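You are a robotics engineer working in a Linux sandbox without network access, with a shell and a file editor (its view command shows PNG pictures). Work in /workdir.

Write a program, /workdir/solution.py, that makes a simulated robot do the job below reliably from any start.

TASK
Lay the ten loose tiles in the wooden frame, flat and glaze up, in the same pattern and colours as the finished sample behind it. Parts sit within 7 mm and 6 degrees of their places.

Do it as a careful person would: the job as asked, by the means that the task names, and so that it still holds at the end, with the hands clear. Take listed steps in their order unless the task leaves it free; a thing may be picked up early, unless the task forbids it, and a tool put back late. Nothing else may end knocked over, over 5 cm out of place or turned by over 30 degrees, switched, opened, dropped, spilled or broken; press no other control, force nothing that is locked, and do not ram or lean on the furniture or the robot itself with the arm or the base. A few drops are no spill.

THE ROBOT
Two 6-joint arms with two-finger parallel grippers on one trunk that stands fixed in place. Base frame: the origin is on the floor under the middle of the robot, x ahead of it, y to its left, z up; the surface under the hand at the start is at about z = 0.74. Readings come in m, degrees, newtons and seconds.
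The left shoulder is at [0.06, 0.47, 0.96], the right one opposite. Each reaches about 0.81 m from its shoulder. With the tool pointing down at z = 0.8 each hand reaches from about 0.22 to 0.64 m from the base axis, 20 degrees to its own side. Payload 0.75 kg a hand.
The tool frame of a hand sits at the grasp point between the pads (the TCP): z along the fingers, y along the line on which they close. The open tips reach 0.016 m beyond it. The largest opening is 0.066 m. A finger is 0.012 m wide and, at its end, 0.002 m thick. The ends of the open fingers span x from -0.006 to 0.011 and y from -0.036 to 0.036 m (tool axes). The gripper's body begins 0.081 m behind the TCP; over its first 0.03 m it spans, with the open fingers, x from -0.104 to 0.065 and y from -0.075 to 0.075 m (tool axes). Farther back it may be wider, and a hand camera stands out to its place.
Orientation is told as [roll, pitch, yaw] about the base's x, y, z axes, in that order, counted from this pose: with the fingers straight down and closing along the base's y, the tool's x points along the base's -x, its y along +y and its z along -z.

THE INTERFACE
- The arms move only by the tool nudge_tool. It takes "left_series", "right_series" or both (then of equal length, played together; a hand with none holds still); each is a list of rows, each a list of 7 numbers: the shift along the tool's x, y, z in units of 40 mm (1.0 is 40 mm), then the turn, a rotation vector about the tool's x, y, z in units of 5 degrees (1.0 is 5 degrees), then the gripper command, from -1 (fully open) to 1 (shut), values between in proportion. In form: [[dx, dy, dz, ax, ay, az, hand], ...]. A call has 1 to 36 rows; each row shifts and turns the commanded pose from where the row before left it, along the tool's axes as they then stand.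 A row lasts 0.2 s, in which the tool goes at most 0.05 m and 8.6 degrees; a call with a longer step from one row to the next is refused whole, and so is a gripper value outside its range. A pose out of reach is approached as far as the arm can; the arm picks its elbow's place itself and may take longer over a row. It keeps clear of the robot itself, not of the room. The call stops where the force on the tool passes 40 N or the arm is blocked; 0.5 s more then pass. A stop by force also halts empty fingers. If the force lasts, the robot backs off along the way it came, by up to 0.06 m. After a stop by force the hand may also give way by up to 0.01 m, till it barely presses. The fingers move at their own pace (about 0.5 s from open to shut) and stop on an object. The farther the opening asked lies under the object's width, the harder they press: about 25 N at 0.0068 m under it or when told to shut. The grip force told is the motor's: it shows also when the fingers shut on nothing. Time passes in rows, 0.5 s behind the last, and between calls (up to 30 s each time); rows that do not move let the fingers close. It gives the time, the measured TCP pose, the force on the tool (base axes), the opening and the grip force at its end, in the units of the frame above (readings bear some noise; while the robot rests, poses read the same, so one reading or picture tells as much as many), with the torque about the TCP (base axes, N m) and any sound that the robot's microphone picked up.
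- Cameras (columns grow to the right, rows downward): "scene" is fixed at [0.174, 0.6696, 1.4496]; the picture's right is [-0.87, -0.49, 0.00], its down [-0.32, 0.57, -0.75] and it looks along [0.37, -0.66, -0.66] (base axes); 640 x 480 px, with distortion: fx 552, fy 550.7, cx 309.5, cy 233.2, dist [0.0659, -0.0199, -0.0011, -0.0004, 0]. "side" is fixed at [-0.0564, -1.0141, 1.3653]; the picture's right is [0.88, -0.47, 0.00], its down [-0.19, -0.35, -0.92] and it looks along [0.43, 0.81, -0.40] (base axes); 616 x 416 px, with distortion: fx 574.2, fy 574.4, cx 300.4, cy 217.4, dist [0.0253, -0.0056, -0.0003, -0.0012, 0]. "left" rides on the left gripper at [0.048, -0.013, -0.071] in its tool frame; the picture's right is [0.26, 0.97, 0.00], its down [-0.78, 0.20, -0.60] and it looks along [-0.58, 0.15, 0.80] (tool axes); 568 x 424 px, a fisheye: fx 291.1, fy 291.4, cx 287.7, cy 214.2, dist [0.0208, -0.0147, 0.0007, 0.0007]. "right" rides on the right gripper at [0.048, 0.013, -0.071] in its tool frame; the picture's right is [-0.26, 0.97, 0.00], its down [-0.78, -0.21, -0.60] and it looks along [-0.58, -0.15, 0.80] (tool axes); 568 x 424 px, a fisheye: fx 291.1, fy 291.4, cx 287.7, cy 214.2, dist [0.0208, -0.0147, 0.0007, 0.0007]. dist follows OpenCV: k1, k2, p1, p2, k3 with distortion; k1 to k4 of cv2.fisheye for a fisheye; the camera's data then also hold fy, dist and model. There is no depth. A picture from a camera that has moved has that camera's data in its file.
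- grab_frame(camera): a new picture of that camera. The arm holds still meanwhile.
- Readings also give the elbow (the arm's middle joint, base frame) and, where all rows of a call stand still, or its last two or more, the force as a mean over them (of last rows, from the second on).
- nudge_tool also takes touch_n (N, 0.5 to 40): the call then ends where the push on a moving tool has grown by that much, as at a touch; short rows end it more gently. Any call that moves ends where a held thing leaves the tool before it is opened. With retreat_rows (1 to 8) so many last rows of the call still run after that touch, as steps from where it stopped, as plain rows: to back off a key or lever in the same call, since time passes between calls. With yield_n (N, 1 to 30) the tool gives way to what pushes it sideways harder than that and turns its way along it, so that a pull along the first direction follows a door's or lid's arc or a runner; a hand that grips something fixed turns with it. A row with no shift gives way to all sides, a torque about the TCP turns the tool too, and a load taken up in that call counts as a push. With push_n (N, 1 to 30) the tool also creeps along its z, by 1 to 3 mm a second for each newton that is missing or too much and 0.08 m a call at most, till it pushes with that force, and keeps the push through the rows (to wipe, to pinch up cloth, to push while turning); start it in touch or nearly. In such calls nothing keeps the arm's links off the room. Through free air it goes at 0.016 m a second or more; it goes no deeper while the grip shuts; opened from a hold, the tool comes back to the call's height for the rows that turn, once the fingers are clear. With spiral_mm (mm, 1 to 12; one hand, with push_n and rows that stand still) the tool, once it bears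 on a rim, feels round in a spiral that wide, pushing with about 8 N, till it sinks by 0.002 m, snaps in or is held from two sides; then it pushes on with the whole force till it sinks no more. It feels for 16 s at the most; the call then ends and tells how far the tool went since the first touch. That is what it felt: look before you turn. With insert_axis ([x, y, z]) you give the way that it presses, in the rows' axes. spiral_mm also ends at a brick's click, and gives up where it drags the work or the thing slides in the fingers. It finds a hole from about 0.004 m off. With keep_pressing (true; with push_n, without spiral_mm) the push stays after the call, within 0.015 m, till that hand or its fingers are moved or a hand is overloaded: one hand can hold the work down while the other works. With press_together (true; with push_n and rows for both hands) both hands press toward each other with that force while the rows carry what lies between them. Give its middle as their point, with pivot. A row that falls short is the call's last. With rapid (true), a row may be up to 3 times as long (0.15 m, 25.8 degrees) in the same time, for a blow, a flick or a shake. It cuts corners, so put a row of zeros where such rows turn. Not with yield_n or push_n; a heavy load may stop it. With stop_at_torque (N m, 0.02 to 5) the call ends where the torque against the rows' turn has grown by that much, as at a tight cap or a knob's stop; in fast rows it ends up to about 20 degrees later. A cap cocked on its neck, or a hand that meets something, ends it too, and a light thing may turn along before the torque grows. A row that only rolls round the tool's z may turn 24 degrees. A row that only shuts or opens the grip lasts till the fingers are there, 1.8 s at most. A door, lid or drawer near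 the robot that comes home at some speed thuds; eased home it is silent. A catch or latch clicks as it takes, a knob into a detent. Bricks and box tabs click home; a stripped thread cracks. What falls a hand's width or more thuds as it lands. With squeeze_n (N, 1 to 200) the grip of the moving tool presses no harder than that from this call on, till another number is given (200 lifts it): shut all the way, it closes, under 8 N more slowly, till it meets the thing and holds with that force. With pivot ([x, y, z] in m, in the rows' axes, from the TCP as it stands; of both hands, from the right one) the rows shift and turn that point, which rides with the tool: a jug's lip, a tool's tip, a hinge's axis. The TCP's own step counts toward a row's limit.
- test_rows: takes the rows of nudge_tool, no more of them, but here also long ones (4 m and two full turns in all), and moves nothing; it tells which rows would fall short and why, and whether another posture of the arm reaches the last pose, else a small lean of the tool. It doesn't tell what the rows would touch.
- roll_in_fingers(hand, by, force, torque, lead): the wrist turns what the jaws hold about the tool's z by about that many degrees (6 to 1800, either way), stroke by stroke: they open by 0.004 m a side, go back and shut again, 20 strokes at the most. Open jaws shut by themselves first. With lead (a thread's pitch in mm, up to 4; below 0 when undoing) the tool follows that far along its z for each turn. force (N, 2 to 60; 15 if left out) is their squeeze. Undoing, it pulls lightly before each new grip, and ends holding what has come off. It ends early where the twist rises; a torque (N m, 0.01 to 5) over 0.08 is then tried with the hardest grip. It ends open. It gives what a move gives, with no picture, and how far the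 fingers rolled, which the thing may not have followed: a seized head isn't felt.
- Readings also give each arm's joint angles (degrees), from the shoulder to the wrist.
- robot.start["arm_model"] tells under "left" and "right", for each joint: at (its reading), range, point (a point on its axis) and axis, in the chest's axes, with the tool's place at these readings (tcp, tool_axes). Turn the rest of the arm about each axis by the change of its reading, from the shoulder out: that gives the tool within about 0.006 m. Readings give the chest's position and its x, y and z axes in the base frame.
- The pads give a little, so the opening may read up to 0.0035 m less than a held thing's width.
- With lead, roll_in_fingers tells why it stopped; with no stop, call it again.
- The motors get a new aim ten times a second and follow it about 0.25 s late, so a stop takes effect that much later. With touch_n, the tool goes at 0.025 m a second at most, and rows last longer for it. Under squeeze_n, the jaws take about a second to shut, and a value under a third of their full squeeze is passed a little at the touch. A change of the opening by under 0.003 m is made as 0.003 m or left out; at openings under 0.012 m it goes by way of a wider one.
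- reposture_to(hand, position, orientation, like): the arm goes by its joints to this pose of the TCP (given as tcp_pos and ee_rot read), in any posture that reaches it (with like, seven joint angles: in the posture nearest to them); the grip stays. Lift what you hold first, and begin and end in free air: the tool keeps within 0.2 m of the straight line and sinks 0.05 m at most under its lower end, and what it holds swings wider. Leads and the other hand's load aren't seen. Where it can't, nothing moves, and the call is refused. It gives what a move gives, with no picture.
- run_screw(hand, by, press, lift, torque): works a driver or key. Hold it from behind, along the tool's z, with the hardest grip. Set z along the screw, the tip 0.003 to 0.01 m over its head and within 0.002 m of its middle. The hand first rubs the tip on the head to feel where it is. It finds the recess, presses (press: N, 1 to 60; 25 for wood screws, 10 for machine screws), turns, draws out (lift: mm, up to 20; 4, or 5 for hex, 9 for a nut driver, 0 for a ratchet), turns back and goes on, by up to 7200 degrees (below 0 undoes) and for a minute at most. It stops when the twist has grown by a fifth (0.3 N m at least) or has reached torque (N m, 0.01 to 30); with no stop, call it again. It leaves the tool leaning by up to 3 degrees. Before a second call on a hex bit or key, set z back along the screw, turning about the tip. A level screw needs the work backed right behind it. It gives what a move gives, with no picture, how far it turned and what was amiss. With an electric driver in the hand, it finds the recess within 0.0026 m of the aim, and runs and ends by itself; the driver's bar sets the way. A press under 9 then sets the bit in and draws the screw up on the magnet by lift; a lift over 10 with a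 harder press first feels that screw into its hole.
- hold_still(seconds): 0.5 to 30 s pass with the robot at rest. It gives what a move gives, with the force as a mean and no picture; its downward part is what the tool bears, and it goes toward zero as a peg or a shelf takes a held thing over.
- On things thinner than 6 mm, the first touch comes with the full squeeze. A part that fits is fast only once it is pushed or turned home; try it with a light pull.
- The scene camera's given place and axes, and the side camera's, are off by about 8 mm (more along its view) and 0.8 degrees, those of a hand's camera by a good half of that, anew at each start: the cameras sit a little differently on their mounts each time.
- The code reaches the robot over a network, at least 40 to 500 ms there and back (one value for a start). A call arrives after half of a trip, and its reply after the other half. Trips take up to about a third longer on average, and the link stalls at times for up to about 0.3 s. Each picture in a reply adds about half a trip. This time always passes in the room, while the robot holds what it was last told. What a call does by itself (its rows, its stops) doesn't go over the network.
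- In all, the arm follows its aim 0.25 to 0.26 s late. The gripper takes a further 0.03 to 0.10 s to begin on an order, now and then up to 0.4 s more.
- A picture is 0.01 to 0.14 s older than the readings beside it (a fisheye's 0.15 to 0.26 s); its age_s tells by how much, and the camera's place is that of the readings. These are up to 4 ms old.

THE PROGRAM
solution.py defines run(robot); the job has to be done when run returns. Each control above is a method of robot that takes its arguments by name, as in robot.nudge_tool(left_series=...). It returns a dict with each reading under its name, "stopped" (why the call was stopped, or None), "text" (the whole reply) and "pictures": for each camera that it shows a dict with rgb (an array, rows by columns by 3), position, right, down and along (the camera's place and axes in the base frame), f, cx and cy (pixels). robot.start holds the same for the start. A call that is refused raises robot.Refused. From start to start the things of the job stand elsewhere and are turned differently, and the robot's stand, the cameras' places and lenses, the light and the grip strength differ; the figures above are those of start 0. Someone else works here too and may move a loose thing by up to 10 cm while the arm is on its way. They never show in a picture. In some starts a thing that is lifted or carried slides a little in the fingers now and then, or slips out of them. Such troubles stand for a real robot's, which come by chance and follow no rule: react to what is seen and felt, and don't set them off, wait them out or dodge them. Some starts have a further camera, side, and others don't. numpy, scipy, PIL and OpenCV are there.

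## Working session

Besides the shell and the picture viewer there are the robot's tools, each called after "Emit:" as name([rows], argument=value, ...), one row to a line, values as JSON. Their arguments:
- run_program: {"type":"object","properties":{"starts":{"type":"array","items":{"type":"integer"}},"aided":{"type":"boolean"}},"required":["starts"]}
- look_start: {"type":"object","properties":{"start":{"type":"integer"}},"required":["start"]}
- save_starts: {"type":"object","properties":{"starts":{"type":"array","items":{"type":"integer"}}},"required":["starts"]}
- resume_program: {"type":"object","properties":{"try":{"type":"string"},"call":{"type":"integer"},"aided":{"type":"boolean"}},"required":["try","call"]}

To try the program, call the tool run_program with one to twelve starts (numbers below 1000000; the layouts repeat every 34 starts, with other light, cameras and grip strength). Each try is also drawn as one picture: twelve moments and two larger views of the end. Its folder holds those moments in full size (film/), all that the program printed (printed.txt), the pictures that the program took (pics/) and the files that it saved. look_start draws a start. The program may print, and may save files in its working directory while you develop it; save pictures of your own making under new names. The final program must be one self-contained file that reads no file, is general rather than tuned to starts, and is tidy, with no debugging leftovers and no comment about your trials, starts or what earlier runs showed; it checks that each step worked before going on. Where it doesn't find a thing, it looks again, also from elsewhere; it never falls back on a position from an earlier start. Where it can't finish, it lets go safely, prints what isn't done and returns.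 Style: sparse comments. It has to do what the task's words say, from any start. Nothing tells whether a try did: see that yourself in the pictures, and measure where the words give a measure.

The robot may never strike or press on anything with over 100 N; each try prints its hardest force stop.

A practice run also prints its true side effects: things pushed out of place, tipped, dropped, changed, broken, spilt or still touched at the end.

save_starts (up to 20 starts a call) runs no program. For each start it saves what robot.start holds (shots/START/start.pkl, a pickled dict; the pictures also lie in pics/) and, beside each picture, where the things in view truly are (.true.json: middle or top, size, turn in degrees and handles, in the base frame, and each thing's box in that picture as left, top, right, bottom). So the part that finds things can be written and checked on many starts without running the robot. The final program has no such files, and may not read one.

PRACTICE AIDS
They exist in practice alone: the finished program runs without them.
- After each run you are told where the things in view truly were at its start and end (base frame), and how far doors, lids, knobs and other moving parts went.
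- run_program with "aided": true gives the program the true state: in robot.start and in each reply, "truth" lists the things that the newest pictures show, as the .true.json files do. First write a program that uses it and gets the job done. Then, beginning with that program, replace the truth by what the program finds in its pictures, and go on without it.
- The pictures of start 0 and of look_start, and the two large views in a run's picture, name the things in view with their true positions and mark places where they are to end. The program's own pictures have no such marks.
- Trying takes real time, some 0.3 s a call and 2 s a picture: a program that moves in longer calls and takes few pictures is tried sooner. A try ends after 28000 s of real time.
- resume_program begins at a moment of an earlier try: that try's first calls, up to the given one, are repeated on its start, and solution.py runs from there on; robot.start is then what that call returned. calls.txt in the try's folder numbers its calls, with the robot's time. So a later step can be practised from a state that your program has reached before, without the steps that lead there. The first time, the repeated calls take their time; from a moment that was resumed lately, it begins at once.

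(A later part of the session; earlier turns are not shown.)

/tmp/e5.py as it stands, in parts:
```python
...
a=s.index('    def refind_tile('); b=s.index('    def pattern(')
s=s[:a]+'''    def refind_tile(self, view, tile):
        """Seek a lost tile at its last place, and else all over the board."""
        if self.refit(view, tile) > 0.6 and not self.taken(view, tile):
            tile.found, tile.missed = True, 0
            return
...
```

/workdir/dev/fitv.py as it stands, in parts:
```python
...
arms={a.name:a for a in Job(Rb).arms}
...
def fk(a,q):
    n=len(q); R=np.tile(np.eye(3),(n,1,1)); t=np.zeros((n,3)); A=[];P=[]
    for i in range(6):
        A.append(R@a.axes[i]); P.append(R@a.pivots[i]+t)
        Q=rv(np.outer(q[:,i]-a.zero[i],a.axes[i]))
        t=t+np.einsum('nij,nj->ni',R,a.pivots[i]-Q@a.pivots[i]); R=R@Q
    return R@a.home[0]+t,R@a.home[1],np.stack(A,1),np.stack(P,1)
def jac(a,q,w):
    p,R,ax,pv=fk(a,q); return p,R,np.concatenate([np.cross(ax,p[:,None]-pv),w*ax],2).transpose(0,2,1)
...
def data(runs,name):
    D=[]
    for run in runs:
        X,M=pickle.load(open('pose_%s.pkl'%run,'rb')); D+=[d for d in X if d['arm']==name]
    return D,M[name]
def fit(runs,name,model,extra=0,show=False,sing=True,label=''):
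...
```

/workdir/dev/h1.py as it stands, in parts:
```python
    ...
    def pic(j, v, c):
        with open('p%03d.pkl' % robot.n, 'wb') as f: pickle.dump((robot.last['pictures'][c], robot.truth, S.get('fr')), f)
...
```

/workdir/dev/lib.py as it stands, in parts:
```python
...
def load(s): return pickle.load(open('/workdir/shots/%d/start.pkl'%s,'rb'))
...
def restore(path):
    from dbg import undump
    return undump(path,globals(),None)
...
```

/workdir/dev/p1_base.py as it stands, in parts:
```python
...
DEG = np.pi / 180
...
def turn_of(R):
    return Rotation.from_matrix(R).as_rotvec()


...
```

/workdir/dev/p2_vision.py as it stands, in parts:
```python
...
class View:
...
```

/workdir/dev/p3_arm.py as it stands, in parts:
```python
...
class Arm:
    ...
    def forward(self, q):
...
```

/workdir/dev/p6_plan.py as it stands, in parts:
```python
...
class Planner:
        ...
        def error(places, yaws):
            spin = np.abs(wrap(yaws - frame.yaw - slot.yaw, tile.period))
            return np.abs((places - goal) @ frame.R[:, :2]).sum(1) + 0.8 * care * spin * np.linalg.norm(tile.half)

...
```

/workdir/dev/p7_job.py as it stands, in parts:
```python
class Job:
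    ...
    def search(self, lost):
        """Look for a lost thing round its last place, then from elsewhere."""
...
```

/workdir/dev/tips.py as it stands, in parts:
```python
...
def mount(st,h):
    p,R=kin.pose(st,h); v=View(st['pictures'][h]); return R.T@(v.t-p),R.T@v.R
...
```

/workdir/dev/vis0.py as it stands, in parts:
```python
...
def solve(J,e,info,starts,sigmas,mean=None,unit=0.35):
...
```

```bash
cd /workdir/dev; cat > tmp_e.py <<'E'
from fitv import *
def mk(l2,it,wj=1.0,mode='read'):
    def M(a,q,lag,x):
        s=x[12:15]; qq=q
        for _ in range(it):
            qj={'read':qq,'true':qq+x[:6],'cmd':qq-lag}[mode]
            p,R,J=jac(a,qj,wj); Jt=J.transpose(0,2,1)
            qq=qq+np.linalg.solve(Jt@J+l2*np.eye(6),(Jt@np.r_[s,0,0,0])[...,None])[...,0]/it
        return fk(a,qq+x[:6])[:2]
    return M
x=fit(['025_start127'],'right',mk(1e-4,1),label='base',show=lambda d:abs(d['q'][4])<8*DEG)
for l2 in(3e-5,1e-4,3e-4,1e-3):
  for mode in('read','cmd'):
    fit(['025_start127'],'right',mk(l2,1,1.0,mode),label='%g %s'%(l2,mode))
for n in (215,280,286,291,550):
    j=restore('/workdir/runs/025_start127/l%03d.pkl'%n)[0]; a=j.arm
    print(n,a.error[:6]/DEG,a.error[12:15]*1e3,a.error[15:]*1e3,np.sqrt(np.diag(a.doubt))[15:]*1e3)
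E
python3 tmp_e.py
```

```text
base 025_start127 r 86 cost 721 mm [ 1.71 11.08] deg [0.43 4.11] sing 42 [1.3 4. ] [0.33 2.36] o [-0.01 -0.25  0.25  1.01  5.21 -1.28] s [19.79 -2.96 -1.38] []
    209 [ 43.9   45.58  79.11 -14.09   3.89  15.61] [ 5.78 -5.54 -0.11] [-1.53 -1.52 -2.95]
    215 [44.55 50.01 77.59 -7.69  1.51  9.41] [-1.26  0.73 -0.03] [ 0.09  0.19 -0.09]
    220 [40.82 48.4  75.08 -7.49  1.57  9.11] [0.04 0.04 0.3 ] [-0.05 -0.01 -0.04]
    222 [ 41.33  47.57  75.09 -15.81   6.5   15.69] [-2.61  2.77 -0.09] [0.92 0.58 0.92]
    228 [ 41.7   51.51  73.72 -21.31   4.51  21.39] [-0.04 -0.08 -0.23] [0.12 0.14 0.06]
    232 [ 40.17  50.96  69.71 -17.83   4.19  17.47] [-0.6   0.12 -0.11] [ 0.17 -0.06 -0.01]
    240 [ 40.84  55.61  65.77 -16.72   7.99  16.88] [ 0.47 -0.76  0.25] [ 0.01 -0.03  0.17]
    241 [ 40.84  55.61  65.77 -16.72   7.99  16.88] [ 0.18 -0.48  0.33] [0.12 0.06 0.16]
    247 [ 39.31  53.76  66.3  -22.7    1.71  23.  ] [ 1.62 -2.53  0.  ] [-0.76 -0.83 -1.02]
    251 [ 39.14  58.53  63.41 -21.71   0.2   21.89] [-0.61 -1.88  0.45] [-0.38 -0.05  0.87]
    256 [ 38.31  58.02  59.53 -20.09  -0.11  20.31] [ 0.6  -1.33  0.1 ] [0.37 0.36 0.78]
    280 [ 38.62  46.56  76.93 -16.08   4.62  18.32] [ 5.36 -5.41 -0.75] [-1.52 -1.72 -2.96]
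    286 [ 38.71  51.18  75.11 -12.79   2.71  14.61] [ 1.1  -0.09 -0.48] [ 0.29 -0.09  0.04]
    287 [ 38.71  51.18  75.11 -12.79   2.71  14.61] [ 0.97 -0.22 -0.57] [ 0.2  -0.11  0.08]
    291 [ 37.39  50.07  71.71 -13.98   3.01  15.92] [ 0.55  0.16 -0.17] [ 0.03  0.06 -0.09]
    292 [ 37.39  50.07  71.71 -13.98   3.01  15.92] [ 0.54  0.03 -0.  ] [ 0.03 -0.02 -0.03]
    300 [ 38.09  48.62  73.18 -13.78   7.22  15.92] [-1.02  0.89  0.1 ] [ 0.01 -0.3   0.09]
    306 [ 37.49  52.94  71.59 -14.02   4.48  14.69] [-1.11  0.49  0.12] [ 0.01  0.05 -0.18]
    310 [ 35.81  52.04  68.11 -15.82   4.69  16.48] [-0.97  0.34 -0.46] [ 0.17 -0.03  0.01]
    324 [ 41.11  57.6   58.96 -12.91   4.78  12.1 ] [ 0.4  -0.29  0.32] [-0.27 -0.09 -0.42]
    330 [ 40.54  61.85  56.89 -10.39   3.31   9.71] [-0.88  0.82  0.46] [ 0.08  0.3  -0.25]
    333 [ 40.44  58.52  57.93 -11.89   3.22  11.1 ] [-1.1   1.22 -0.09] [ 0.14  0.09 -0.01]
    439 [41.98 44.88 80.7  -9.22  2.6   9.78] [ 2.48 -3.16 -0.19] [-1.47 -0.4  -1.93]
    444 [ 41.62  48.79  79.68 -10.59   0.28  11.11] [ 0.48 -0.53  0.12] [-0.12 -0.14 -0.42]
    449 [39.71 47.95 76.16 -8.5   0.37  9.2 ] [ 0.65 -0.09 -0.14] [0.01 0.15 0.4 ]
    451 [ 39.01  44.45  81.02 -15.1    2.42  15.6 ] [ 4.06 -4.46 -0.33] [-1.27 -0.72 -3.1 ]
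    453 [ 39.01  44.38  81.06 -15.19   2.48  15.61] [ 1.28 -1.56 -0.17] [-0.53 -0.06 -1.44]
    455 [ 40.14  45.91  78.15 -11.09   4.17  11.71] [-0.63  1.52  0.89] [0.59 0.42 0.23]
    460 [ 39.38  50.2   77.07 -15.03   2.1   14.67] [-0.76  0.58 -0.9 ] [0.31 0.01 0.05]
    464 [ 38.29  46.61  78.03 -16.71   1.9   16.59] [-1.37  1.04 -0.49] [-0.03  0.08 -0.18]
    546 [ 38.99  46.27  77.69 -15.08   4.59  13.91] [ 1.65 -1.5  -0.83] [-0.47 -0.6  -0.54]
    550 [ 39.35  50.21  76.63 -14.93   2.34  15.37] [-0.1   0.71 -0.55] [0.28 0.17 0.28]
    551 [ 39.35  50.21  76.63 -14.93   2.34  15.37] [-0.02  0.81 -0.55] [0.37 0.11 0.26]
    554 [ 38.42  46.88  77.29 -13.9    2.37  14.69] [-0.27  1.3  -0.51] [0.31 0.01 0.14]
    556 [ 38.86  46.32  77.9  -13.11   4.2   11.89] [-0.47  2.06 -0.14] [0.86 0.28 0.52]
    561 [ 38.77  49.93  77.22 -14.19   2.11  12.91] [ 1.18  0.24 -0.14] [0.12 0.08 0.02]
    565 [ 37.88  46.91  77.3  -15.98   2.4   14.63] [-0.14  1.29 -0.3 ] [0.16 0.06 0.11]
3e-05 read 025_start127 r 86 cost 837 mm [2.37 9.87] deg [0.41 4.14] sing 42 [2.02 4.87] [0.48 2.99] o [-0.1  -0.02 -0.09  0.93  5.18 -1.28] s [16.89 -1.94 -3.72] []
3e-05 cmd 025_start127 r 86 cost 881 mm [2.31 9.82] deg [0.41 4.17] sing 42 [2.35 6.01] [0.5  3.15] o [-0.05  0.13 -0.24  0.88  5.15 -1.24] s [16.49 -2.66 -2.79] []
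0.0001 read 025_start127 r 86 cost 721 mm [ 1.71 11.08] deg [0.43 4.11] sing 42 [1.3 4. ] [0.33 2.36] o [-0.01 -0.25  0.25  1.01  5.21 -1.28] s [19.79 -2.96 -1.38] []
0.0001 cmd 025_start127 r 86 cost 759 mm [ 1.59 11.11] deg [0.41 4.14] sing 42 [1.57 4.75] [0.39 2.34] o [ 0.03 -0.18  0.17  0.96  5.21 -1.24] s [19.52 -3.66 -0.98] []
0.0003 read 025_start127 r 86 cost 845 mm [ 1.89 11.62] deg [0.54 4.12] sing 42 [1.68 4.54] [0.95 1.64] o [-0.03 -0.16  0.27  0.99  5.1  -1.3 ] s [20.55 -2.47  2.13] []
0.0003 cmd 025_start127 r 86 cost 867 mm [ 1.84 11.69] deg [0.57 4.16] sing 42 [2.25 5.78] [0.91 1.69] o [ 0.03 -0.04  0.12  0.94  5.09 -1.24] s [20.02 -3.5   2.71] []
0.001 read 025_start127 r 86 cost 1038 mm [ 1.85 11.25] deg [1.   3.88] sing 42 [2.19 4.18] [1.6  2.49] o [-0.17  0.17 -0.05  0.91  4.84 -1.3 ] s [18.75 -1.32  4.42] []
0.001 cmd 025_start127 r 86 cost 1060 mm [ 1.95 11.26] deg [1.03 3.91] sing 42 [2.19 5.34] [1.55 2.41] o [-0.12  0.33 -0.25  0.87  4.83 -1.26] s [17.98 -2.52  4.95] []
215 [-1.64  0.73 -1.34  1.04  5.23 -2.  ] [ -0.69 -11.57   2.66] [ 3.16  8.42 -0.59] [1.16 2.14 1.96]
280 [-0.89  0.1  -0.64  0.62  5.67 -1.65] [-0.31  0.11  4.89] [ 7.36 -7.78 -5.97] [0.92 1.6  1.82]
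286 [-1.28  0.2  -0.93  0.71  5.54 -1.86] [-0.02  0.17  5.11] [ 6.53 -7.3  -6.26] [0.9  1.59 1.8 ]
291 [-1.28  0.2  -0.93  0.71  5.54 -1.86] [-0.02  0.17  5.11] [ 6.53 -7.3  -6.26] [0.9  1.59 1.8 ]
550 [-0.36  0.14 -0.6   0.81  5.15 -0.4 ] [0.18 0.88 8.59] [  8.01  -8.08 -10.68] [0.8  1.4  1.69]
```

```bash
cd /workdir/dev; cat > tmp_v.py <<'E'
from lib import *
import glob
run=sys.argv[1]
rows=[]
for f in sorted(glob.glob('/workdir/runs/%s/l[0-9]*.pkl'%run)):
    n=int(os.path.basename(f)[1:-4]); pf='/workdir/runs/%s/p%03d.pkl'%(run,n)
    if not os.path.exists(pf): continue
    j=restore(f)[0]; pic,T,fr=pickle.load(open(pf,'rb')); a=j.arm
    p,R=a.forward(a.q)[:2]; v=View(pic)
    d=np.r_[(v.p-p-R@a.mount[0])*1e3,turn_of(v.R@(R@a.mount[1]).T)/DEG]
    rows.append(np.linalg.norm(d[3:]))
    if np.linalg.norm(d[3:])>0.15 or np.linalg.norm(d[:3])>0.6 or n in(209,280,451,439,247): print(n,a.name,a.q/DEG,d,pic.get('age_s'))
print(np.percentile(rows,[50,90,99]))
E
python3 tmp_v.py 025_start127; grep -E "^(20[5-9]|21[0-5]|43[6-9]|44[0-9]|45[0-5]) " ../runs/025_start127/moves.txt
```

```text
11 left [ 14.35  37.6   80.31  41.33  61.38 -93.98] [ 0.19 -0.14 -0.32 -0.16 -0.03  0.09] 0.176
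16 right [ 45.59  35.91  72.81 -19.73  40.63  36.27] [-0.07  0.73  0.47  0.04 -0.03  0.14] 0.226
18 right [ 17.41  35.54  83.7   40.18  51.92 -94.29] [-0.6   1.28  0.48 -0.    0.1   0.05] 0.211
91 left [  6.02  62.81  41.62  43.28  66.12 -81.29] [ 0.07  0.01 -0.   -0.14 -0.08  0.06] 0.185
98 left [  5.98  62.48  42.78  44.06  64.7  -83.01] [-0.    0.21  0.   -0.1  -0.06  0.1 ] 0.168
116 right [  10.89   46.97   76.72   54.98   54.71 -109.21] [-0.95  1.5   0.81 -0.05  0.04  0.08] 0.233
121 right [  11.07   53.4    73.98   56.39   53.17 -112.  ] [-0.93  1.55  0.33 -0.06  0.1   0.05] 0.217
124 right [  11.     47.17   77.37   55.93   53.46 -111.19] [-0.77  1.22  0.68 -0.1   0.03  0.1 ] 0.242
126 right [ 57.49  57.19  56.19 127.32 -55.19 -92.8 ] [ 0.13  0.43  0.19 -0.05  0.07 -0.13] 0.235
130 right [ 57.35  59.69  55.59 125.88 -54.92 -92.39] [-0.1   0.19  0.74 -0.06 -0.    0.13] 0.222
133 right [ 57.37  59.72  55.33 126.01 -54.78 -92.92] [ 0.    0.23  0.92 -0.04  0.01  0.08] 0.238
137 right [ 57.6   59.98  54.38 126.98 -55.69 -91.94] [-0.11  0.17  0.82 -0.07  0.    0.09] 0.238
140 right [ 57.53  61.87  53.11 126.6  -55.5  -91.63] [-0.12  0.32  0.76 -0.01  0.04  0.13] 0.241
143 right [ 57.59  56.96  55.77 126.9  -55.79 -91.8 ] [ 0.18 -0.01  0.71 -0.09 -0.03  0.09] 0.229
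166 left [ 47.49  68.72  37.51 -46.11  51.88  73.18] [-0.42  0.4  -0.23 -0.02  0.02  0.1 ] 0.169
171 left [39.25 48.67 73.07 -0.6  13.59  2.5 ] [ 0.05  0.16 -0.06 -0.11 -0.08  0.1 ] 0.18
185 right [ 17.39  34.26 102.43  82.01 -16.92 -70.5 ] [ 0.12  0.12  0.91 -0.05  0.    0.01] 0.23
190 right [ 16.88  41.07 100.28  60.19 -16.88 -49.8 ] [ 0.02  0.1   1.   -0.03 -0.    0.07] 0.231
193 right [ 17.    34.64 103.73  58.72 -16.91 -47.88] [-0.04  0.44  0.91 -0.03  0.    0.1 ] 0.236
195 right [  53.17   60.05   50.3   130.37  -54.59 -100.14] [-0.33 -0.04  0.63 -0.1   0.15  0.14] 0.242
199 right [ 52.68  62.17  49.38 129.79 -54.19 -99.09] [ 0.07  0.04  0.77 -0.02  0.03  0.08] 0.243
201 right [ 52.69  63.83  48.29 129.73 -53.98 -99.08] [ 0.13  0.1   0.66 -0.02  0.01  0.08] 0.212
204 right [ 52.53  63.81  48.2  129.82 -53.98 -99.1 ] [-0.    0.3   0.72 -0.03  0.04  0.07] 0.231
207 right [ 52.59  59.33  50.93 129.93 -54.19 -99.5 ] [ 0.04 -0.1   0.8  -0.03  0.    0.07] 0.24
209 right [ 43.9   45.58  79.11 -14.09   3.89  15.61] [-0.42  0.88  0.93 -0.11  0.    0.14] 0.243
215 right [44.55 50.01 77.59 -7.69  1.51  9.41] [-0.19  0.93  0.69 -0.05  0.04  0.09] 0.225
216 right [44.55 50.01 77.59 -7.69  1.51  9.41] [-0.19  0.83  0.69 -0.06  0.03  0.09] 0.236
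220 right [40.82 48.4  75.08 -7.49  1.57  9.11] [-0.35  0.87  0.9  -0.01  0.05  0.06] 0.213
222 right [ 41.33  47.57  75.09 -15.81   6.5   15.69] [ 0.27  1.47  1.66  0.1  -0.    0.03] 0.214
228 right [ 41.7   51.51  73.72 -21.31   4.51  21.39] [-0.03  0.8   1.11 -0.05  0.01  0.11] 0.221
232 right [ 40.17  50.96  69.71 -17.83   4.19  17.47] [-0.44  1.07  1.14 -0.01  0.01  0.13] 0.241
234 right [ 40.51  51.5   67.38 -12.31   9.99  12.29] [-0.35  0.75  0.74 -0.09  0.03  0.1 ] 0.215
240 right [ 40.84  55.61  65.77 -16.72   7.99  16.88] [0.07 1.   0.85 0.01 0.04 0.06] 0.231
241 right [ 40.84  55.61  65.77 -16.72   7.99  16.88] [0.07 1.1  0.85 0.01 0.04 0.06] 0.222
245 right [ 40.29  55.38  61.21 -18.4    8.13  18.5 ] [-0.17  0.87  0.97 -0.04  0.04  0.09] 0.228
247 right [ 39.31  53.76  66.3  -22.7    1.71  23.  ] [-0.29  0.75  0.81 -0.1  -0.02  0.16] 0.238
251 right [ 39.14  58.53  63.41 -21.71   0.2   21.89] [-0.08  0.92  0.87 -0.03  0.06  0.06] 0.231
256 right [ 38.31  58.02  59.53 -20.09  -0.11  20.31] [-0.03  0.59  0.99 -0.05 -0.01  0.1 ] 0.243
258 right [ 32.06  27.98 115.18  91.28 -40.31 -50.81] [-0.15 -0.18  0.99 -0.06  0.01  0.06] 0.229
259 right [ 32.06  27.98 115.18  91.28 -40.31 -50.81] [-0.25 -0.18  1.09 -0.06  0.01  0.05] 0.21
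263 right [ 33.17  35.23 114.78  87.3  -41.32 -44.1 ] [-0.   -0.21  1.12 -0.08  0.01  0.1 ] 0.232
266 right [ 33.16  27.54 118.16  87.72 -41.26 -44.78] [-0.16 -0.4   1.15  0.01 -0.01  0.03] 0.224
268 right [  46.49   59.35   51.38  130.72  -51.21 -104.78] [ 0.37  0.31  0.77 -0.04 -0.05  0.08] 0.228
272 right [ 46.93  60.2   55.58 121.8  -46.98 -94.79] [ 0.08  0.19  0.96 -0.02 -0.01  0.09] 0.234
275 right [ 46.83  61.42  54.83 121.68 -46.87 -94.52] [ 0.04  0.28  1.   -0.05 -0.02  0.08] 0.227
278 right [ 46.76  57.72  56.43 122.1  -47.04 -95.51] [-0.18  0.21  0.86 -0.04 -0.03  0.07] 0.212
280 right [ 38.62  46.56  76.93 -16.08   4.62  18.32] [-0.01  0.6   0.98 -0.16 -0.11  0.21] 0.237
286 right [ 38.71  51.18  75.11 -12.79   2.71  14.61] [ 0.    0.57  0.82 -0.04 -0.    0.1 ] 0.238
287 right [ 38.71  51.18  75.11 -12.79   2.71  14.61] [ 0.    0.57  0.72 -0.06  0.01  0.1 ] 0.239
291 right [ 37.39  50.07  71.71 -13.98   3.01  15.92] [-0.07  1.    1.08 -0.05  0.    0.08] 0.221
292 right [ 37.39  50.07  71.71 -13.98   3.01  15.92] [-0.17  0.9   1.18 -0.05  0.    0.09] 0.236
294 right [ 42.93  52.32  65.89 -51.7   25.68  72.71] [-0.08  0.37  0.79 -0.04  0.02  0.09] 0.218
295 right [ 42.93  52.32  65.89 -51.7   25.68  72.71] [-0.08  0.37  0.79 -0.04  0.02  0.08] 0.226
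297 right [ 42.99  50.72  66.61 -52.39  25.99  73.22] [ 0.22  0.54  0.69 -0.06 -0.03  0.1 ] 0.227
298 right [ 42.99  50.72  66.61 -52.39  25.99  73.22] [ 0.22  0.54  0.79 -0.06 -0.03  0.1 ] 0.212
300 right [ 38.09  48.62  73.18 -13.78   7.22  15.92] [-0.19  0.89  0.66 -0.02  0.06  0.05] 0.214
306 right [ 37.49  52.94  71.59 -14.02   4.48  14.69] [ 0.05  0.81  0.89 -0.04  0.    0.08] 0.214
310 right [ 35.81  52.04  68.11 -15.82   4.69  16.48] [-0.18  0.63  1.09 -0.03  0.03  0.1 ] 0.22
312 right [35.94 52.1  65.88 -9.41 10.7   9.6 ] [-0.15  1.1   0.92 -0.03 -0.01  0.07] 0.214
317 right [ 35.89  56.18  64.65 -15.39   8.29  15.11] [-0.2   0.88  0.85 -0.05  0.06  0.1 ] 0.238
318 right [ 35.89  56.18  64.65 -15.39   8.29  15.11] [-0.3   0.88  0.75 -0.05  0.06  0.1 ] 0.216
322 right [ 35.88  52.59  65.88 -13.88   8.67  13.72] [-0.16  0.52  1.21 -0.07  0.02  0.1 ] 0.235
324 right [ 41.11  57.6   58.96 -12.91   4.78  12.1 ] [-0.25  0.83  1.21 -0.08  0.04  0.1 ] 0.237
330 right [ 40.54  61.85  56.89 -10.39   3.31   9.71] [-0.17  0.94  0.84 -0.03  0.04  0.09] 0.241
333 right [ 40.44  58.52  57.93 -11.89   3.22  11.1 ] [-0.21  1.08  1.05 -0.01  0.    0.07] 0.216
335 right [18.08 54.16 56.96 -3.11 27.4   2.18] [ 0.03  0.54  0.36 -0.02  0.04  0.05] 0.213
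340 right [17.12 55.12 55.41 -6.79 28.18  5.59] [-0.03  0.48  0.75 -0.07  0.02  0.1 ] 0.23
341 right [17.12 55.12 55.41 -6.79 28.18  5.59] [ 0.07  0.48  0.75 -0.07  0.02  0.1 ] 0.211
343 right [17.11 55.03 55.4  -6.68 28.41  5.22] [ 0.11  0.66  0.7  -0.01  0.01  0.06] 0.215
345 right [28.7  55.92 54.42 -9.   27.82  8.89] [ 0.13  0.45  0.83 -0.14 -0.04  0.12] 0.232
346 right [28.7  55.92 54.42 -9.   27.82  8.89] [ 0.23  0.45  0.83 -0.17 -0.06  0.13] 0.23
351 right [28.57 59.69 53.36 -9.02 25.39  8.99] [-0.03  0.45  0.73 -0.02  0.03  0.07] 0.228
352 right [28.57 59.69 53.36 -9.02 25.39  8.99] [-0.03  0.35  0.83 -0.02  0.03  0.07] 0.213
357 right [27.07 52.93 60.43 -8.53 24.63  8.38] [-0.03  0.63  0.59 -0.05  0.02  0.1 ] 0.237
371 right [ 27.81  43.94  54.89   9.52  65.17 -43.69] [-0.54  1.29  0.54 -0.06  0.05  0.08] 0.241
373 right [18.06 54.63 56.17 -1.25 27.07  1.44] [ 0.04  0.64  0.61 -0.02  0.04  0.06] 0.238
378 right [18.23 59.77 54.5  -2.1  24.04  2.4 ] [ 0.17  0.7   0.61 -0.01  0.03  0.06] 0.225
384 right [18.87 48.91 66.49 -1.8  24.48  2.01] [ 0.12  0.76  0.53 -0.01  0.    0.08] 0.231
386 right [17.81 49.4  66.3  -1.71 22.28  2.59] [ 0.03  0.59  0.89 -0.05  0.03  0.07] 0.238
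391 right [17.97 54.57 65.42 -1.5  18.39  1.41] [-0.02  0.52  0.88 -0.04  0.02  0.1 ] 0.215
395 right [18.09 47.51 70.67 -2.6  18.88  2.91] [-0.05  0.29  0.76 -0.08  0.04  0.09] 0.215
397 right [19.06 50.21 64.6  -1.63 23.31  2.69] [ 0.09  0.66  0.67 -0.03  0.01  0.06] 0.239
402 right [18.85 55.41 64.28 -1.7  19.21  2.71] [ 0.17  0.35  0.81 -0.04  0.    0.09] 0.216
405 right [18.75 48.17 69.2  -1.62 19.6   2.57] [-0.08  0.7   0.69 -0.02  0.01  0.06] 0.215
407 right [  6.75  58.5   52.9   50.88  58.63 -94.04] [-0.43  1.59  0.8  -0.04  0.06  0.09] 0.234
413 right [  6.9   63.31  52.68  52.91  55.46 -97.99] [-0.69  1.23  0.58 -0.04  0.09  0.09] 0.235
416 right [  6.87  56.62  57.39  52.8   55.4  -97.9 ] [-0.41  1.34  0.87 -0.07  0.05  0.08] 0.234
418 right [ 26.04  59.91  50.5   50.51  52.9  -87.49] [-0.63  1.5   0.83 -0.04  0.08  0.03] 0.213
422 right [ 25.61  62.05  50.83  52.19  51.23 -89.82] [-0.54  1.44  1.02 -0.06  0.04  0.1 ] 0.236
425 right [ 25.77  61.75  51.01  52.07  51.19 -89.6 ] [-0.77  1.4   0.78 -0.05  0.07  0.04] 0.212
428 right [ 25.92  63.36  49.9   52.02  51.06 -89.5 ] [-0.43  1.27  0.76 -0.03 -0.02  0.04] 0.222
431 right [ 25.64  62.99  50.41  52.12  51.09 -89.58] [-0.87  1.15  0.8  -0.06  0.06  0.08] 0.237
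434 right [ 25.51  62.94  48.95  52.12  51.5  -89.47] [-0.79  1.38  0.88 -0.04  0.03  0.06] 0.236
437 right [ 25.51  59.73  50.69  52.1   51.5  -89.51] [-1.08  1.28  0.75 -0.07  0.11  0.06] 0.224
439 right [41.98 44.88 80.7  -9.22  2.6   9.78] [-0.18  0.75  1.09 -0.03  0.    0.1 ] 0.231
444 right [ 41.62  48.79  79.68 -10.59   0.28  11.11] [-0.37  0.79  0.71 -0.04  0.06  0.07] 0.241
449 right [39.71 47.95 76.16 -8.5   0.37  9.2 ] [-0.13  0.74  0.95 -0.06  0.02  0.11] 0.228
451 right [ 39.01  44.45  81.02 -15.1    2.42  15.6 ] [-0.24  0.45  1.19 -0.08  0.01  0.12] 0.242
453 right [ 39.01  44.38  81.06 -15.19   2.48  15.61] [-0.25  0.51  1.1  -0.03  0.02  0.11] 0.242
455 right [ 40.14  45.91  78.15 -11.09   4.17  11.71] [-0.13  0.99  0.98 -0.06  0.04  0.11] 0.236
460 right [ 39.38  50.2   77.07 -15.03   2.1   14.67] [-0.09  0.77  0.73 -0.08  0.01  0.12] 0.22
464 right [ 38.29  46.61  78.03 -16.71   1.9   16.59] [-0.31  1.03  0.66 -0.05  0.02  0.11] 0.231
467 left [   3.63   54.99   59.9    51.5    73.5  -106.49] [ 0.33  0.08 -0.19 -0.15 -0.06  0.12] 0.167
472 left [   3.81   61.81   55.9    52.2    71.89 -107.73] [ 0.56 -0.1   0.58 -0.16 -0.15 -0.  ] 0.195
475 left [   3.79   55.56   59.59   52.14   72.01 -107.89] [ 0.25  0.13  0.19 -0.11 -0.02  0.12] 0.187
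477 left [ 28.28  66.31  37.59  48.41  63.02 -81.02] [ 0.42 -0.13 -0.34 -0.14 -0.05  0.1 ] 0.173
481 left [ 27.35  66.68  41.52  53.28  60.22 -84.98] [ 0.42  0.6  -0.11 -0.09 -0.03  0.13] 0.187
484 left [ 27.34  68.19  39.71  53.03  60.7  -84.61] [ 0.26 -0.01  0.13 -0.15 -0.04  0.05] 0.18
487 left [ 26.8   68.13  39.91  53.22  60.4  -84.99] [ 0.17  0.1  -0.37 -0.11 -0.05  0.1 ] 0.166
492 left [ 15.07  36.42  88.45  36.78  53.22 -92.29] [ 0.29  0.02  0.05 -0.14 -0.1   0.04] 0.187
501 left [ 33.63  54.09  53.88  28.8   61.57 -67.07] [-0.06 -0.12 -0.16 -0.13 -0.02  0.09] 0.195
505 left [ 33.51  57.01  52.01  28.99  61.09 -66.6 ] [ 0.31  0.01  0.09 -0.14 -0.04  0.06] 0.195
508 left [ 33.47  57.91  51.28  29.2   61.16 -66.91] [ 0.11 -0.07 -0.08 -0.12 -0.07  0.08] 0.174
511 left [ 32.93  57.31  52.31  29.11  61.21 -66.7 ] [ 0.41 -0.01 -0.27 -0.14 -0.04  0.09] 0.193
524 left [  -3.39   47.91   82.32   49.87   62.99 -116.22] [ 0.16  0.04 -0.26 -0.13 -0.04  0.12] 0.179
527 left [  -3.39   41.11   85.46   49.78   62.92 -116.  ] [ 0.11 -0.01  0.14 -0.13 -0.04  0.09] 0.188
533 left [ 36.27  66.07  39.46  41.9   58.06 -70.  ] [ 0.26  0.32 -0.28 -0.13 -0.03  0.09] 0.193
535 left [ 36.2   66.31  38.62  41.89  58.21 -70.28] [ 0.37  0.08 -0.   -0.11 -0.05  0.12] 0.195
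540 left [ 35.88  66.26  39.18  41.8   58.78 -69.87] [ 0.32  0.04 -0.18 -0.13 -0.05  0.11] 0.193
543 left [ 35.85  62.46  42.1   42.03  57.9  -70.28] [ 0.19  0.06 -0.07 -0.1  -0.05  0.13] 0.18
546 right [ 38.99  46.27  77.69 -15.08   4.59  13.91] [-0.03  0.88  0.92 -0.09 -0.01  0.13] 0.231
550 right [ 39.35  50.21  76.63 -14.93   2.34  15.37] [0.13 1.01 0.82 0.   0.01 0.08] 0.232
551 right [ 39.35  50.21  76.63 -14.93   2.34  15.37] [0.13 1.01 0.82 0.01 0.01 0.08] 0.233
554 right [ 38.42  46.88  77.29 -13.9    2.37  14.69] [-0.39  0.74  0.77 -0.04  0.04  0.1 ] 0.243
556 right [ 38.86  46.32  77.9  -13.11   4.2   11.89] [-0.38  0.92  0.97 -0.03  0.06  0.06] 0.243
561 right [ 38.77  49.93  77.22 -14.19   2.11  12.91] [-0.21  0.87  0.9  -0.05  0.03  0.08] 0.23
565 right [ 37.88  46.91  77.3  -15.98   2.4   14.63] [-0.22  0.87  1.18 -0.02  0.03  0.08] 0.231
567 right [  15.5    35.8    91.51   43.39   48.12 -105.62] [-0.87  1.31  0.79 -0.02  0.05  0.11] 0.233
568 right [  15.5    35.8    91.51   43.39   48.12 -105.62] [-0.87  1.41  0.79  0.    0.03  0.13] 0.211
570 right [  15.48   35.73   91.52   43.08   48.18 -105.42] [-0.86  1.41  0.45 -0.08  0.09  0.13] 0.242
574 right [  16.91   35.82   92.11   44.01   46.61 -104.88] [-0.82  1.28  0.55 -0.08  0.07  0.07] 0.234
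579 right [  16.68   42.08   90.77   46.1    44.59 -108.42] [-0.83  1.38  0.6  -0.06  0.05  0.09] 0.242
582 right [  16.72   35.48   93.47   45.9    44.7  -108.43] [-0.83  1.44  0.7  -0.07  0.03  0.07] 0.237
584 right [ 48.75  50.73  63.08 -36.5   43.78  70.1 ] [-0.04  0.29  0.73 -0.07 -0.01  0.11] 0.215
588 right [ 49.35  51.77  65.25 -38.9   40.98  72.92] [0.01 0.24 0.62 0.02 0.02 0.04] 0.226
591 right [ 49.45  52.34  64.64 -39.03  41.02  73.18] [ 0.25  0.34  0.81 -0.01 -0.02  0.06] 0.231
594 right [ 49.48  52.11  64.7  -38.79  41.2   72.92] [ 0.01  0.45  0.89 -0.02  0.01  0.05] 0.234
596 right [ 49.45  52.25  64.82 -38.67  41.19  72.89] [ 0.19  0.24  0.56 -0.03 -0.01  0.07] 0.223
601 right [41.42 46.52 53.99  1.08 49.39 -5.22] [-0.03  0.92  0.4  -0.06  0.03  0.08] 0.222
[0.11 0.16 0.22]
206 r 1 dq [-0.0, -4.46, 2.98, 0.0, 0.0, 0.0] miss [0.06, -0.11, -0.15, 0.12, -0.21, 0.0] lag [-0.13, 2.66, -0.56, 0.18, -0.48, -0.28] mm [-0.18, 0.57, 1.95] q5 -54
208 r 1 dq [-8.37, -13.64, 28.07, -149.28, 57.71, 120.52] miss [-0.32, -0.12, 0.1, 5.27, 0.37, -5.41] lag [-0.51, 2.15, -0.07, 5.49, 0.16, -5.59] mm [0.64, -2.36, -0.35] q5 4
210 r 1 dq [0.46, 2.52, -0.34, 9.58, -2.27, -9.47] miss [0.18, -0.04, -0.44, -9.41, -0.12, 9.05] lag [-0.21, 0.26, 0.17, -9.51, 0.07, 9.12] mm [2.0, 2.44, 4.04] q5 2
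211 r 1 dq [-0.04, 0.56, 0.24, 0.0, 0.0, 0.0] miss [0.08, 0.11, 0.54, 1.99, 0.08, -2.11] lag [0.14, 0.38, 0.16, -7.51, 0.15, 7.01] mm [-3.53, -1.63, -5.11] q5 2
212 r 1 dq [-0.1, -0.11, -0.57, 0.0, 0.0, 0.0] miss [-0.14, 0.11, -0.1, 2.01, -0.28, -1.69] lag [-0.03, 2.33, 0.47, -5.51, -0.13, 5.32] mm [1.49, -0.13, 0.18] q5 1
213 r 0 dq [0.09, 1.18, -0.49, 0.0, 0.0, 0.0] miss [0.36, 0.01, -0.02, -0.17, 0.32, 0.13] lag [0.07, 0.42, 0.45, -5.67, 0.19, 5.45] mm [-3.27, 2.38, -0.82] q5 2
214 r 0 dq [-0.34, 0.01, -0.14, 0.0, 0.0, 0.0] miss [0.11, 0.09, -0.17, 2.4, -0.11, -2.11] lag [0.16, 0.51, 0.27, -3.28, 0.07, 3.35] mm [-0.45, 1.94, 0.34] q5 2
436 r 1 dq [-0.0, -3.16, 2.06, 0.0, 0.0, 0.0] miss [0.01, 0.02, -0.36, -0.03, 0.43, 0.07] lag [-0.06, 2.46, -0.06, -0.1, -0.02, -0.38] mm [-0.26, 0.69, 1.9] q5 51
438 r 1 dq [16.71, -15.0, 30.0, -66.13, -48.44, 104.49] miss [-0.24, 0.15, 0.0, 4.81, -0.46, -5.2] lag [-0.46, 2.23, 0.13, 4.89, -0.34, -5.22] mm [-0.34, 1.46, -0.73] q5 3
440 r 1 dq [-0.23, 2.05, -0.15, -3.97, -1.81, 4.31] miss [-0.27, -0.08, -0.3, 3.32, 0.03, -3.26] lag [-0.35, 0.33, 0.46, 3.46, 0.12, -3.35] mm [2.13, 0.76, 2.94] q5 1
441 r 1 dq [0.07, 0.58, 0.06, 0.0, 0.0, 0.0] miss [0.09, 0.04, 0.24, 0.25, -0.44, -0.34] lag [-0.41, 0.38, 0.18, 3.72, -0.32, -3.7] mm [-0.94, 0.18, -1.1] q5 0
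442 r 0 dq [-0.07, 1.25, -0.79, 0.0, 0.0, 0.0] miss [0.04, 0.01, 0.14, 0.11, -0.09, -0.19] lag [-0.12, 0.39, 0.84, 3.83, -0.41, -3.89] mm [-0.7, -0.16, -0.81] q5 0
443 r 0 dq [-0.03, -0.01, -0.1, 0.0, 0.0, 0.0] miss [0.03, 0.07, -0.12, -1.08, -0.02, 0.82] lag [-0.09, 0.46, 0.72, 2.74, -0.43, -3.07] mm [0.61, -0.01, 0.03] q5 0
445 r 0 dq [-1.48, 2.05, -3.57, 0.0, 0.0, 0.0] miss [0.33, -0.16, 0.18, 1.18, -0.06, -0.92] lag [0.24, 0.19, 0.89, 3.92, -0.49, -3.99] mm [-2.97, 3.18, 0.81] q5 0
446 r 0 dq [-0.97, 1.57, -2.53, 0.0, 0.0, 0.0] miss [0.24, -0.08, -0.06, 0.32, 0.2, -0.38] lag [0.31, 0.26, 0.67, 4.25, -0.29, -4.37] mm [-2.13, 2.79, 0.75] q5 0
447 r 0 dq [-0.3, 0.09, -0.04, 0.0, 0.0, 0.0] miss [0.23, 0.08, -0.26, 0.17, 0.08, -0.13] lag [0.31, 0.34, 0.41, 4.42, -0.21, -4.49] mm [-1.06, 2.97, 0.67] q5 0
448 r 1 dq [0.16, -4.56, 2.9, 0.0, 0.0, 0.0] miss [-0.11, 0.15, -0.13, 0.41, -0.13, -0.49] lag [-0.42, 2.31, -0.01, 4.83, -0.34, -4.98] mm [1.32, -0.62, -0.45] q5 0
450 r 1 dq [-0.46, -3.41, 4.63, -6.56, 2.59, 6.58] miss [-0.24, -0.08, 0.23, -0.04, -0.54, -0.18] lag [-0.31, 2.11, 0.28, 0.11, -0.8, -0.28] mm [1.2, -1.28, 0.57] q5 2
452 r 1 dq [0.0, 0.0, 0.0, 0.0, 0.0, 0.0] miss [0.0, -0.07, 0.04, -0.09, 0.06, 0.01] lag [-0.3, 2.04, 0.32, 0.02, -0.74, -0.26] mm [-0.03, -0.22, 0.4] q5 2
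454 r 1 dq [1.03, 1.55, -2.94, 2.34, 1.85, -2.3] miss [0.1, -0.03, 0.03, 1.76, -0.16, -1.6] lag [-0.34, 0.29, 0.86, 1.43, -0.46, -1.35] mm [-1.5, 2.21, 0.39] q5 4
```

```bash
cd /workdir/dev; python3 mkpose.py 025_start93 025_start59 025_start161 | grep ^025; cat > tmp_e.py <<'E'
from fitv import *
import re
def track(run,name):
    """times and joint readings, sampled; index of the sample at each call"""
    T,Q,at=[0.0],[],{}
    for l in open('/workdir/runs/%s/replies.txt'%run):
        n=int(l.split()[0][1:]); m=re.search(r'clock: ([\d.]+)',l); q=re.search(name+r'_joint angles: (\[[^\]]*\])',l)
        if m and q:
            q=np.delete(eval(q.group(1)),2)*DEG; t=float(m.group(1))
            if not Q: Q.append(q)
            r=re.search(r"_series': (\d+)",l); dur=min(0.2*int(r.group(1))+0.5 if r else 1e9,t-T[-1]); q0=Q[-1]
            ts=np.linspace(T[-1],t,max(int((t-T[-1])/0.2),1)+1)[1:]
            for x in ts: T.append(x); Q.append(q0+(q-q0)*np.clip((x-(t-dur)-0.25)/max(dur-0.7,0.1),0,1))
        at[n]=len(T)-1
    return np.array(T),np.array(Q),at
for run in('025_start127','025_start93','025_start161','025_start59'):
  name='right'; T,Q,at=track(run,name); a=arms[name]
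  p,R,J=jac(a,Q,1.0); Jt=J.transpose(0,2,1); G=np.linalg.solve(Jt@J+1e-4*np.eye(6),Jt)[:,:,:3]
  D,_=data([run],name); idx=[at[d['n']] for d in D]
  for tau in(0.01,0.5,1,1.5,2,3):
    F=G.copy()
    for k in range(1,len(T)): w=np.exp(-(T[k]-T[k-1])/tau); F[k]=w*F[k-1]+(1-w)*G[k]
    fit([run],name,lambda a,q,lag,x: fk(a,q+x[:6]+F[idx]@x[12:15])[:2],label='tau %.1f'%tau)
E
python3 tmp_e.py | cut -c1-150
```

```text
025_start93 100
025_start59 102
025_start161 116
tau 0.0 025_start127 r 86 cost 721 mm [ 1.71 11.08] deg [0.43 4.11] sing 42 [1.3  3.99] [0.33 2.36] o [-0.01 -0.25  0.26  1.01  5.21 -1.29] s [19.79 -
tau 0.5 025_start127 r 86 cost 638 mm [1.72 9.97] deg [0.45 4.05] sing 42 [1.2  2.21] [0.31 1.62] o [-0.01 -0.16  0.23  1.03  5.2  -1.29] s [20.   -2.
tau 1.0 025_start127 r 86 cost 560 mm [1.84 6.33] deg [0.54 2.8 ] sing 42 [1.35 3.14] [0.28 1.17] o [-0.01 -0.04  0.15  1.    5.18 -1.24] s [19.87 -2.
tau 1.5 025_start127 r 86 cost 547 mm [1.83 6.37] deg [0.58 2.07] sing 42 [1.35 3.87] [0.3  0.94] o [-0.01  0.16 -0.03  0.93  5.18 -1.17] s [19.18 -3.
tau 2.0 025_start127 r 86 cost 581 mm [1.98 7.63] deg [0.64 2.48] sing 42 [1.53 4.67] [0.3 1. ] o [-0.04  0.39 -0.27  0.8   5.19 -1.07] s [18.05 -3.12
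tau 3.0 025_start127 r 86 cost 712 mm [2.61 7.46] deg [0.74 2.86] sing 42 [2.17 4.68] [0.45 1.18] o [-0.09  0.94 -0.79  0.52  5.15 -0.84] s [15.47 -2.
tau 0.0 025_start93 r 55 cost 233 mm [1.44 2.44] deg [0.28 1.47] sing 25 [1.21 4.45] [0.34 2.03] o [ 0.04  0.01 -0.02  1.1   5.21 -1.13] s [18.97 -4.1
tau 0.5 025_start93 r 55 cost 202 mm [1.43 2.48] deg [0.3  1.47] sing 25 [1.11 3.33] [0.3  1.48] o [ 0.04  0.07 -0.05  1.1   5.2  -1.13] s [18.85 -4.2
tau 1.0 025_start93 r 55 cost 198 mm [1.65 4.17] deg [0.37 1.49] sing 25 [0.95 1.88] [0.3  0.73] o [ 0.04  0.12 -0.09  1.07  5.17 -1.09] s [18.51 -4.3
tau 1.5 025_start93 r 55 cost 239 mm [1.61 5.06] deg [0.45 1.69] sing 25 [1.22 2.01] [0.29 0.4 ] o [-0.01  0.3  -0.27  1.05  5.18 -1.11] s [17.64 -4.2
tau 2.0 025_start93 r 55 cost 294 mm [1.65 7.27] deg [0.51 2.33] sing 25 [1.33 2.34] [0.28 0.5 ] o [-0.06  0.48 -0.46  1.04  5.19 -1.12] s [16.85 -4.1
tau 3.0 025_start93 r 55 cost 406 mm [1.88 9.49] deg [0.66 3.39] sing 25 [1.65 3.21] [0.45 0.81] o [-0.11  0.89 -0.87  1.02  5.18 -1.13] s [15.33 -4.5
tau 0.0 025_start161 r 53 cost 306 mm [1.39 5.68] deg [0.26 1.93] sing 17 [0.95 4.22] [0.31 2.07] o [-0.04 -0.14  0.23  1.13  5.17 -0.9 ] s [19.27 -3.
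tau 0.5 025_start161 r 53 cost 272 mm [1.31 5.57] deg [0.3  2.07] sing 17 [0.9  2.92] [0.28 1.51] o [-0.03 -0.1   0.2   1.11  5.18 -0.87] s [19.31 -3.
tau 1.0 025_start161 r 53 cost 243 mm [1.23 5.21] deg [0.3  2.53] sing 17 [0.97 2.03] [0.29 0.66] o [-0.06  0.1   0.03  1.08  5.17 -0.86] s [18.53 -3.
tau 1.5 025_start161 r 53 cost 247 mm [1.36 6.38] deg [0.32 2.53] sing 17 [1.14 1.88] [0.32 0.57] o [-0.13  0.29 -0.17  1.05  5.14 -0.87] s [17.39 -3.
tau 2.0 025_start161 r 53 cost 265 mm [1.58 7.21] deg [0.4  2.16] sing 17 [1.44 1.78] [0.31 0.65] o [-0.19  0.48 -0.38  1.01  5.14 -0.87] s [16.35 -3.
tau 3.0 025_start161 r 53 cost 324 mm [1.94 8.42] deg [0.52 2.05] sing 17 [1.74 3.7 ] [0.32 1.14] o [-0.3   1.08 -0.98  0.93  5.09 -0.84] s [14.04 -2.
tau 0.0 025_start59 r 66 cost 271 mm [1.32 3.53] deg [0.41 1.6 ] sing 24 [1.49 3.27] [0.38 1.8 ] o [-0.    0.07 -0.07  1.11  5.26 -0.88] s [18.96 -3.8
tau 0.5 025_start59 r 66 cost 238 mm [1.45 3.56] deg [0.43 1.61] sing 24 [1.24 2.42] [0.34 1.27] o [ 0.    0.09 -0.02  1.1   5.24 -0.86] s [19.22 -3.8
tau 1.0 025_start59 r 66 cost 243 mm [1.71 4.37] deg [0.53 1.6 ] sing 24 [1.18 3.11] [0.32 0.68] o [-0.05  0.18 -0.06  1.06  5.18 -0.86] s [18.68 -3.4
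tau 1.5 025_start59 r 66 cost 280 mm [1.65 6.12] deg [0.61 1.62] sing 24 [1.33 2.24] [0.34 0.61] o [-0.12  0.39 -0.25  1.02  5.12 -0.87] s [17.46 -3.1
tau 2.0 025_start59 r 66 cost 321 mm [1.78 7.82] deg [0.58 1.75] sing 24 [1.49 2.48] [0.41 0.67] o [-0.15  0.61 -0.46  0.99  5.07 -0.86] s [16.38 -3.1
tau 3.0 025_start59 r 66 cost 407 mm [2.24 9.28] deg [0.6  2.18] sing 24 [2.   3.18] [0.45 0.99] o [-0.16  1.06 -0.95  0.88  5.01 -0.76] s [14.51 -3.4
```

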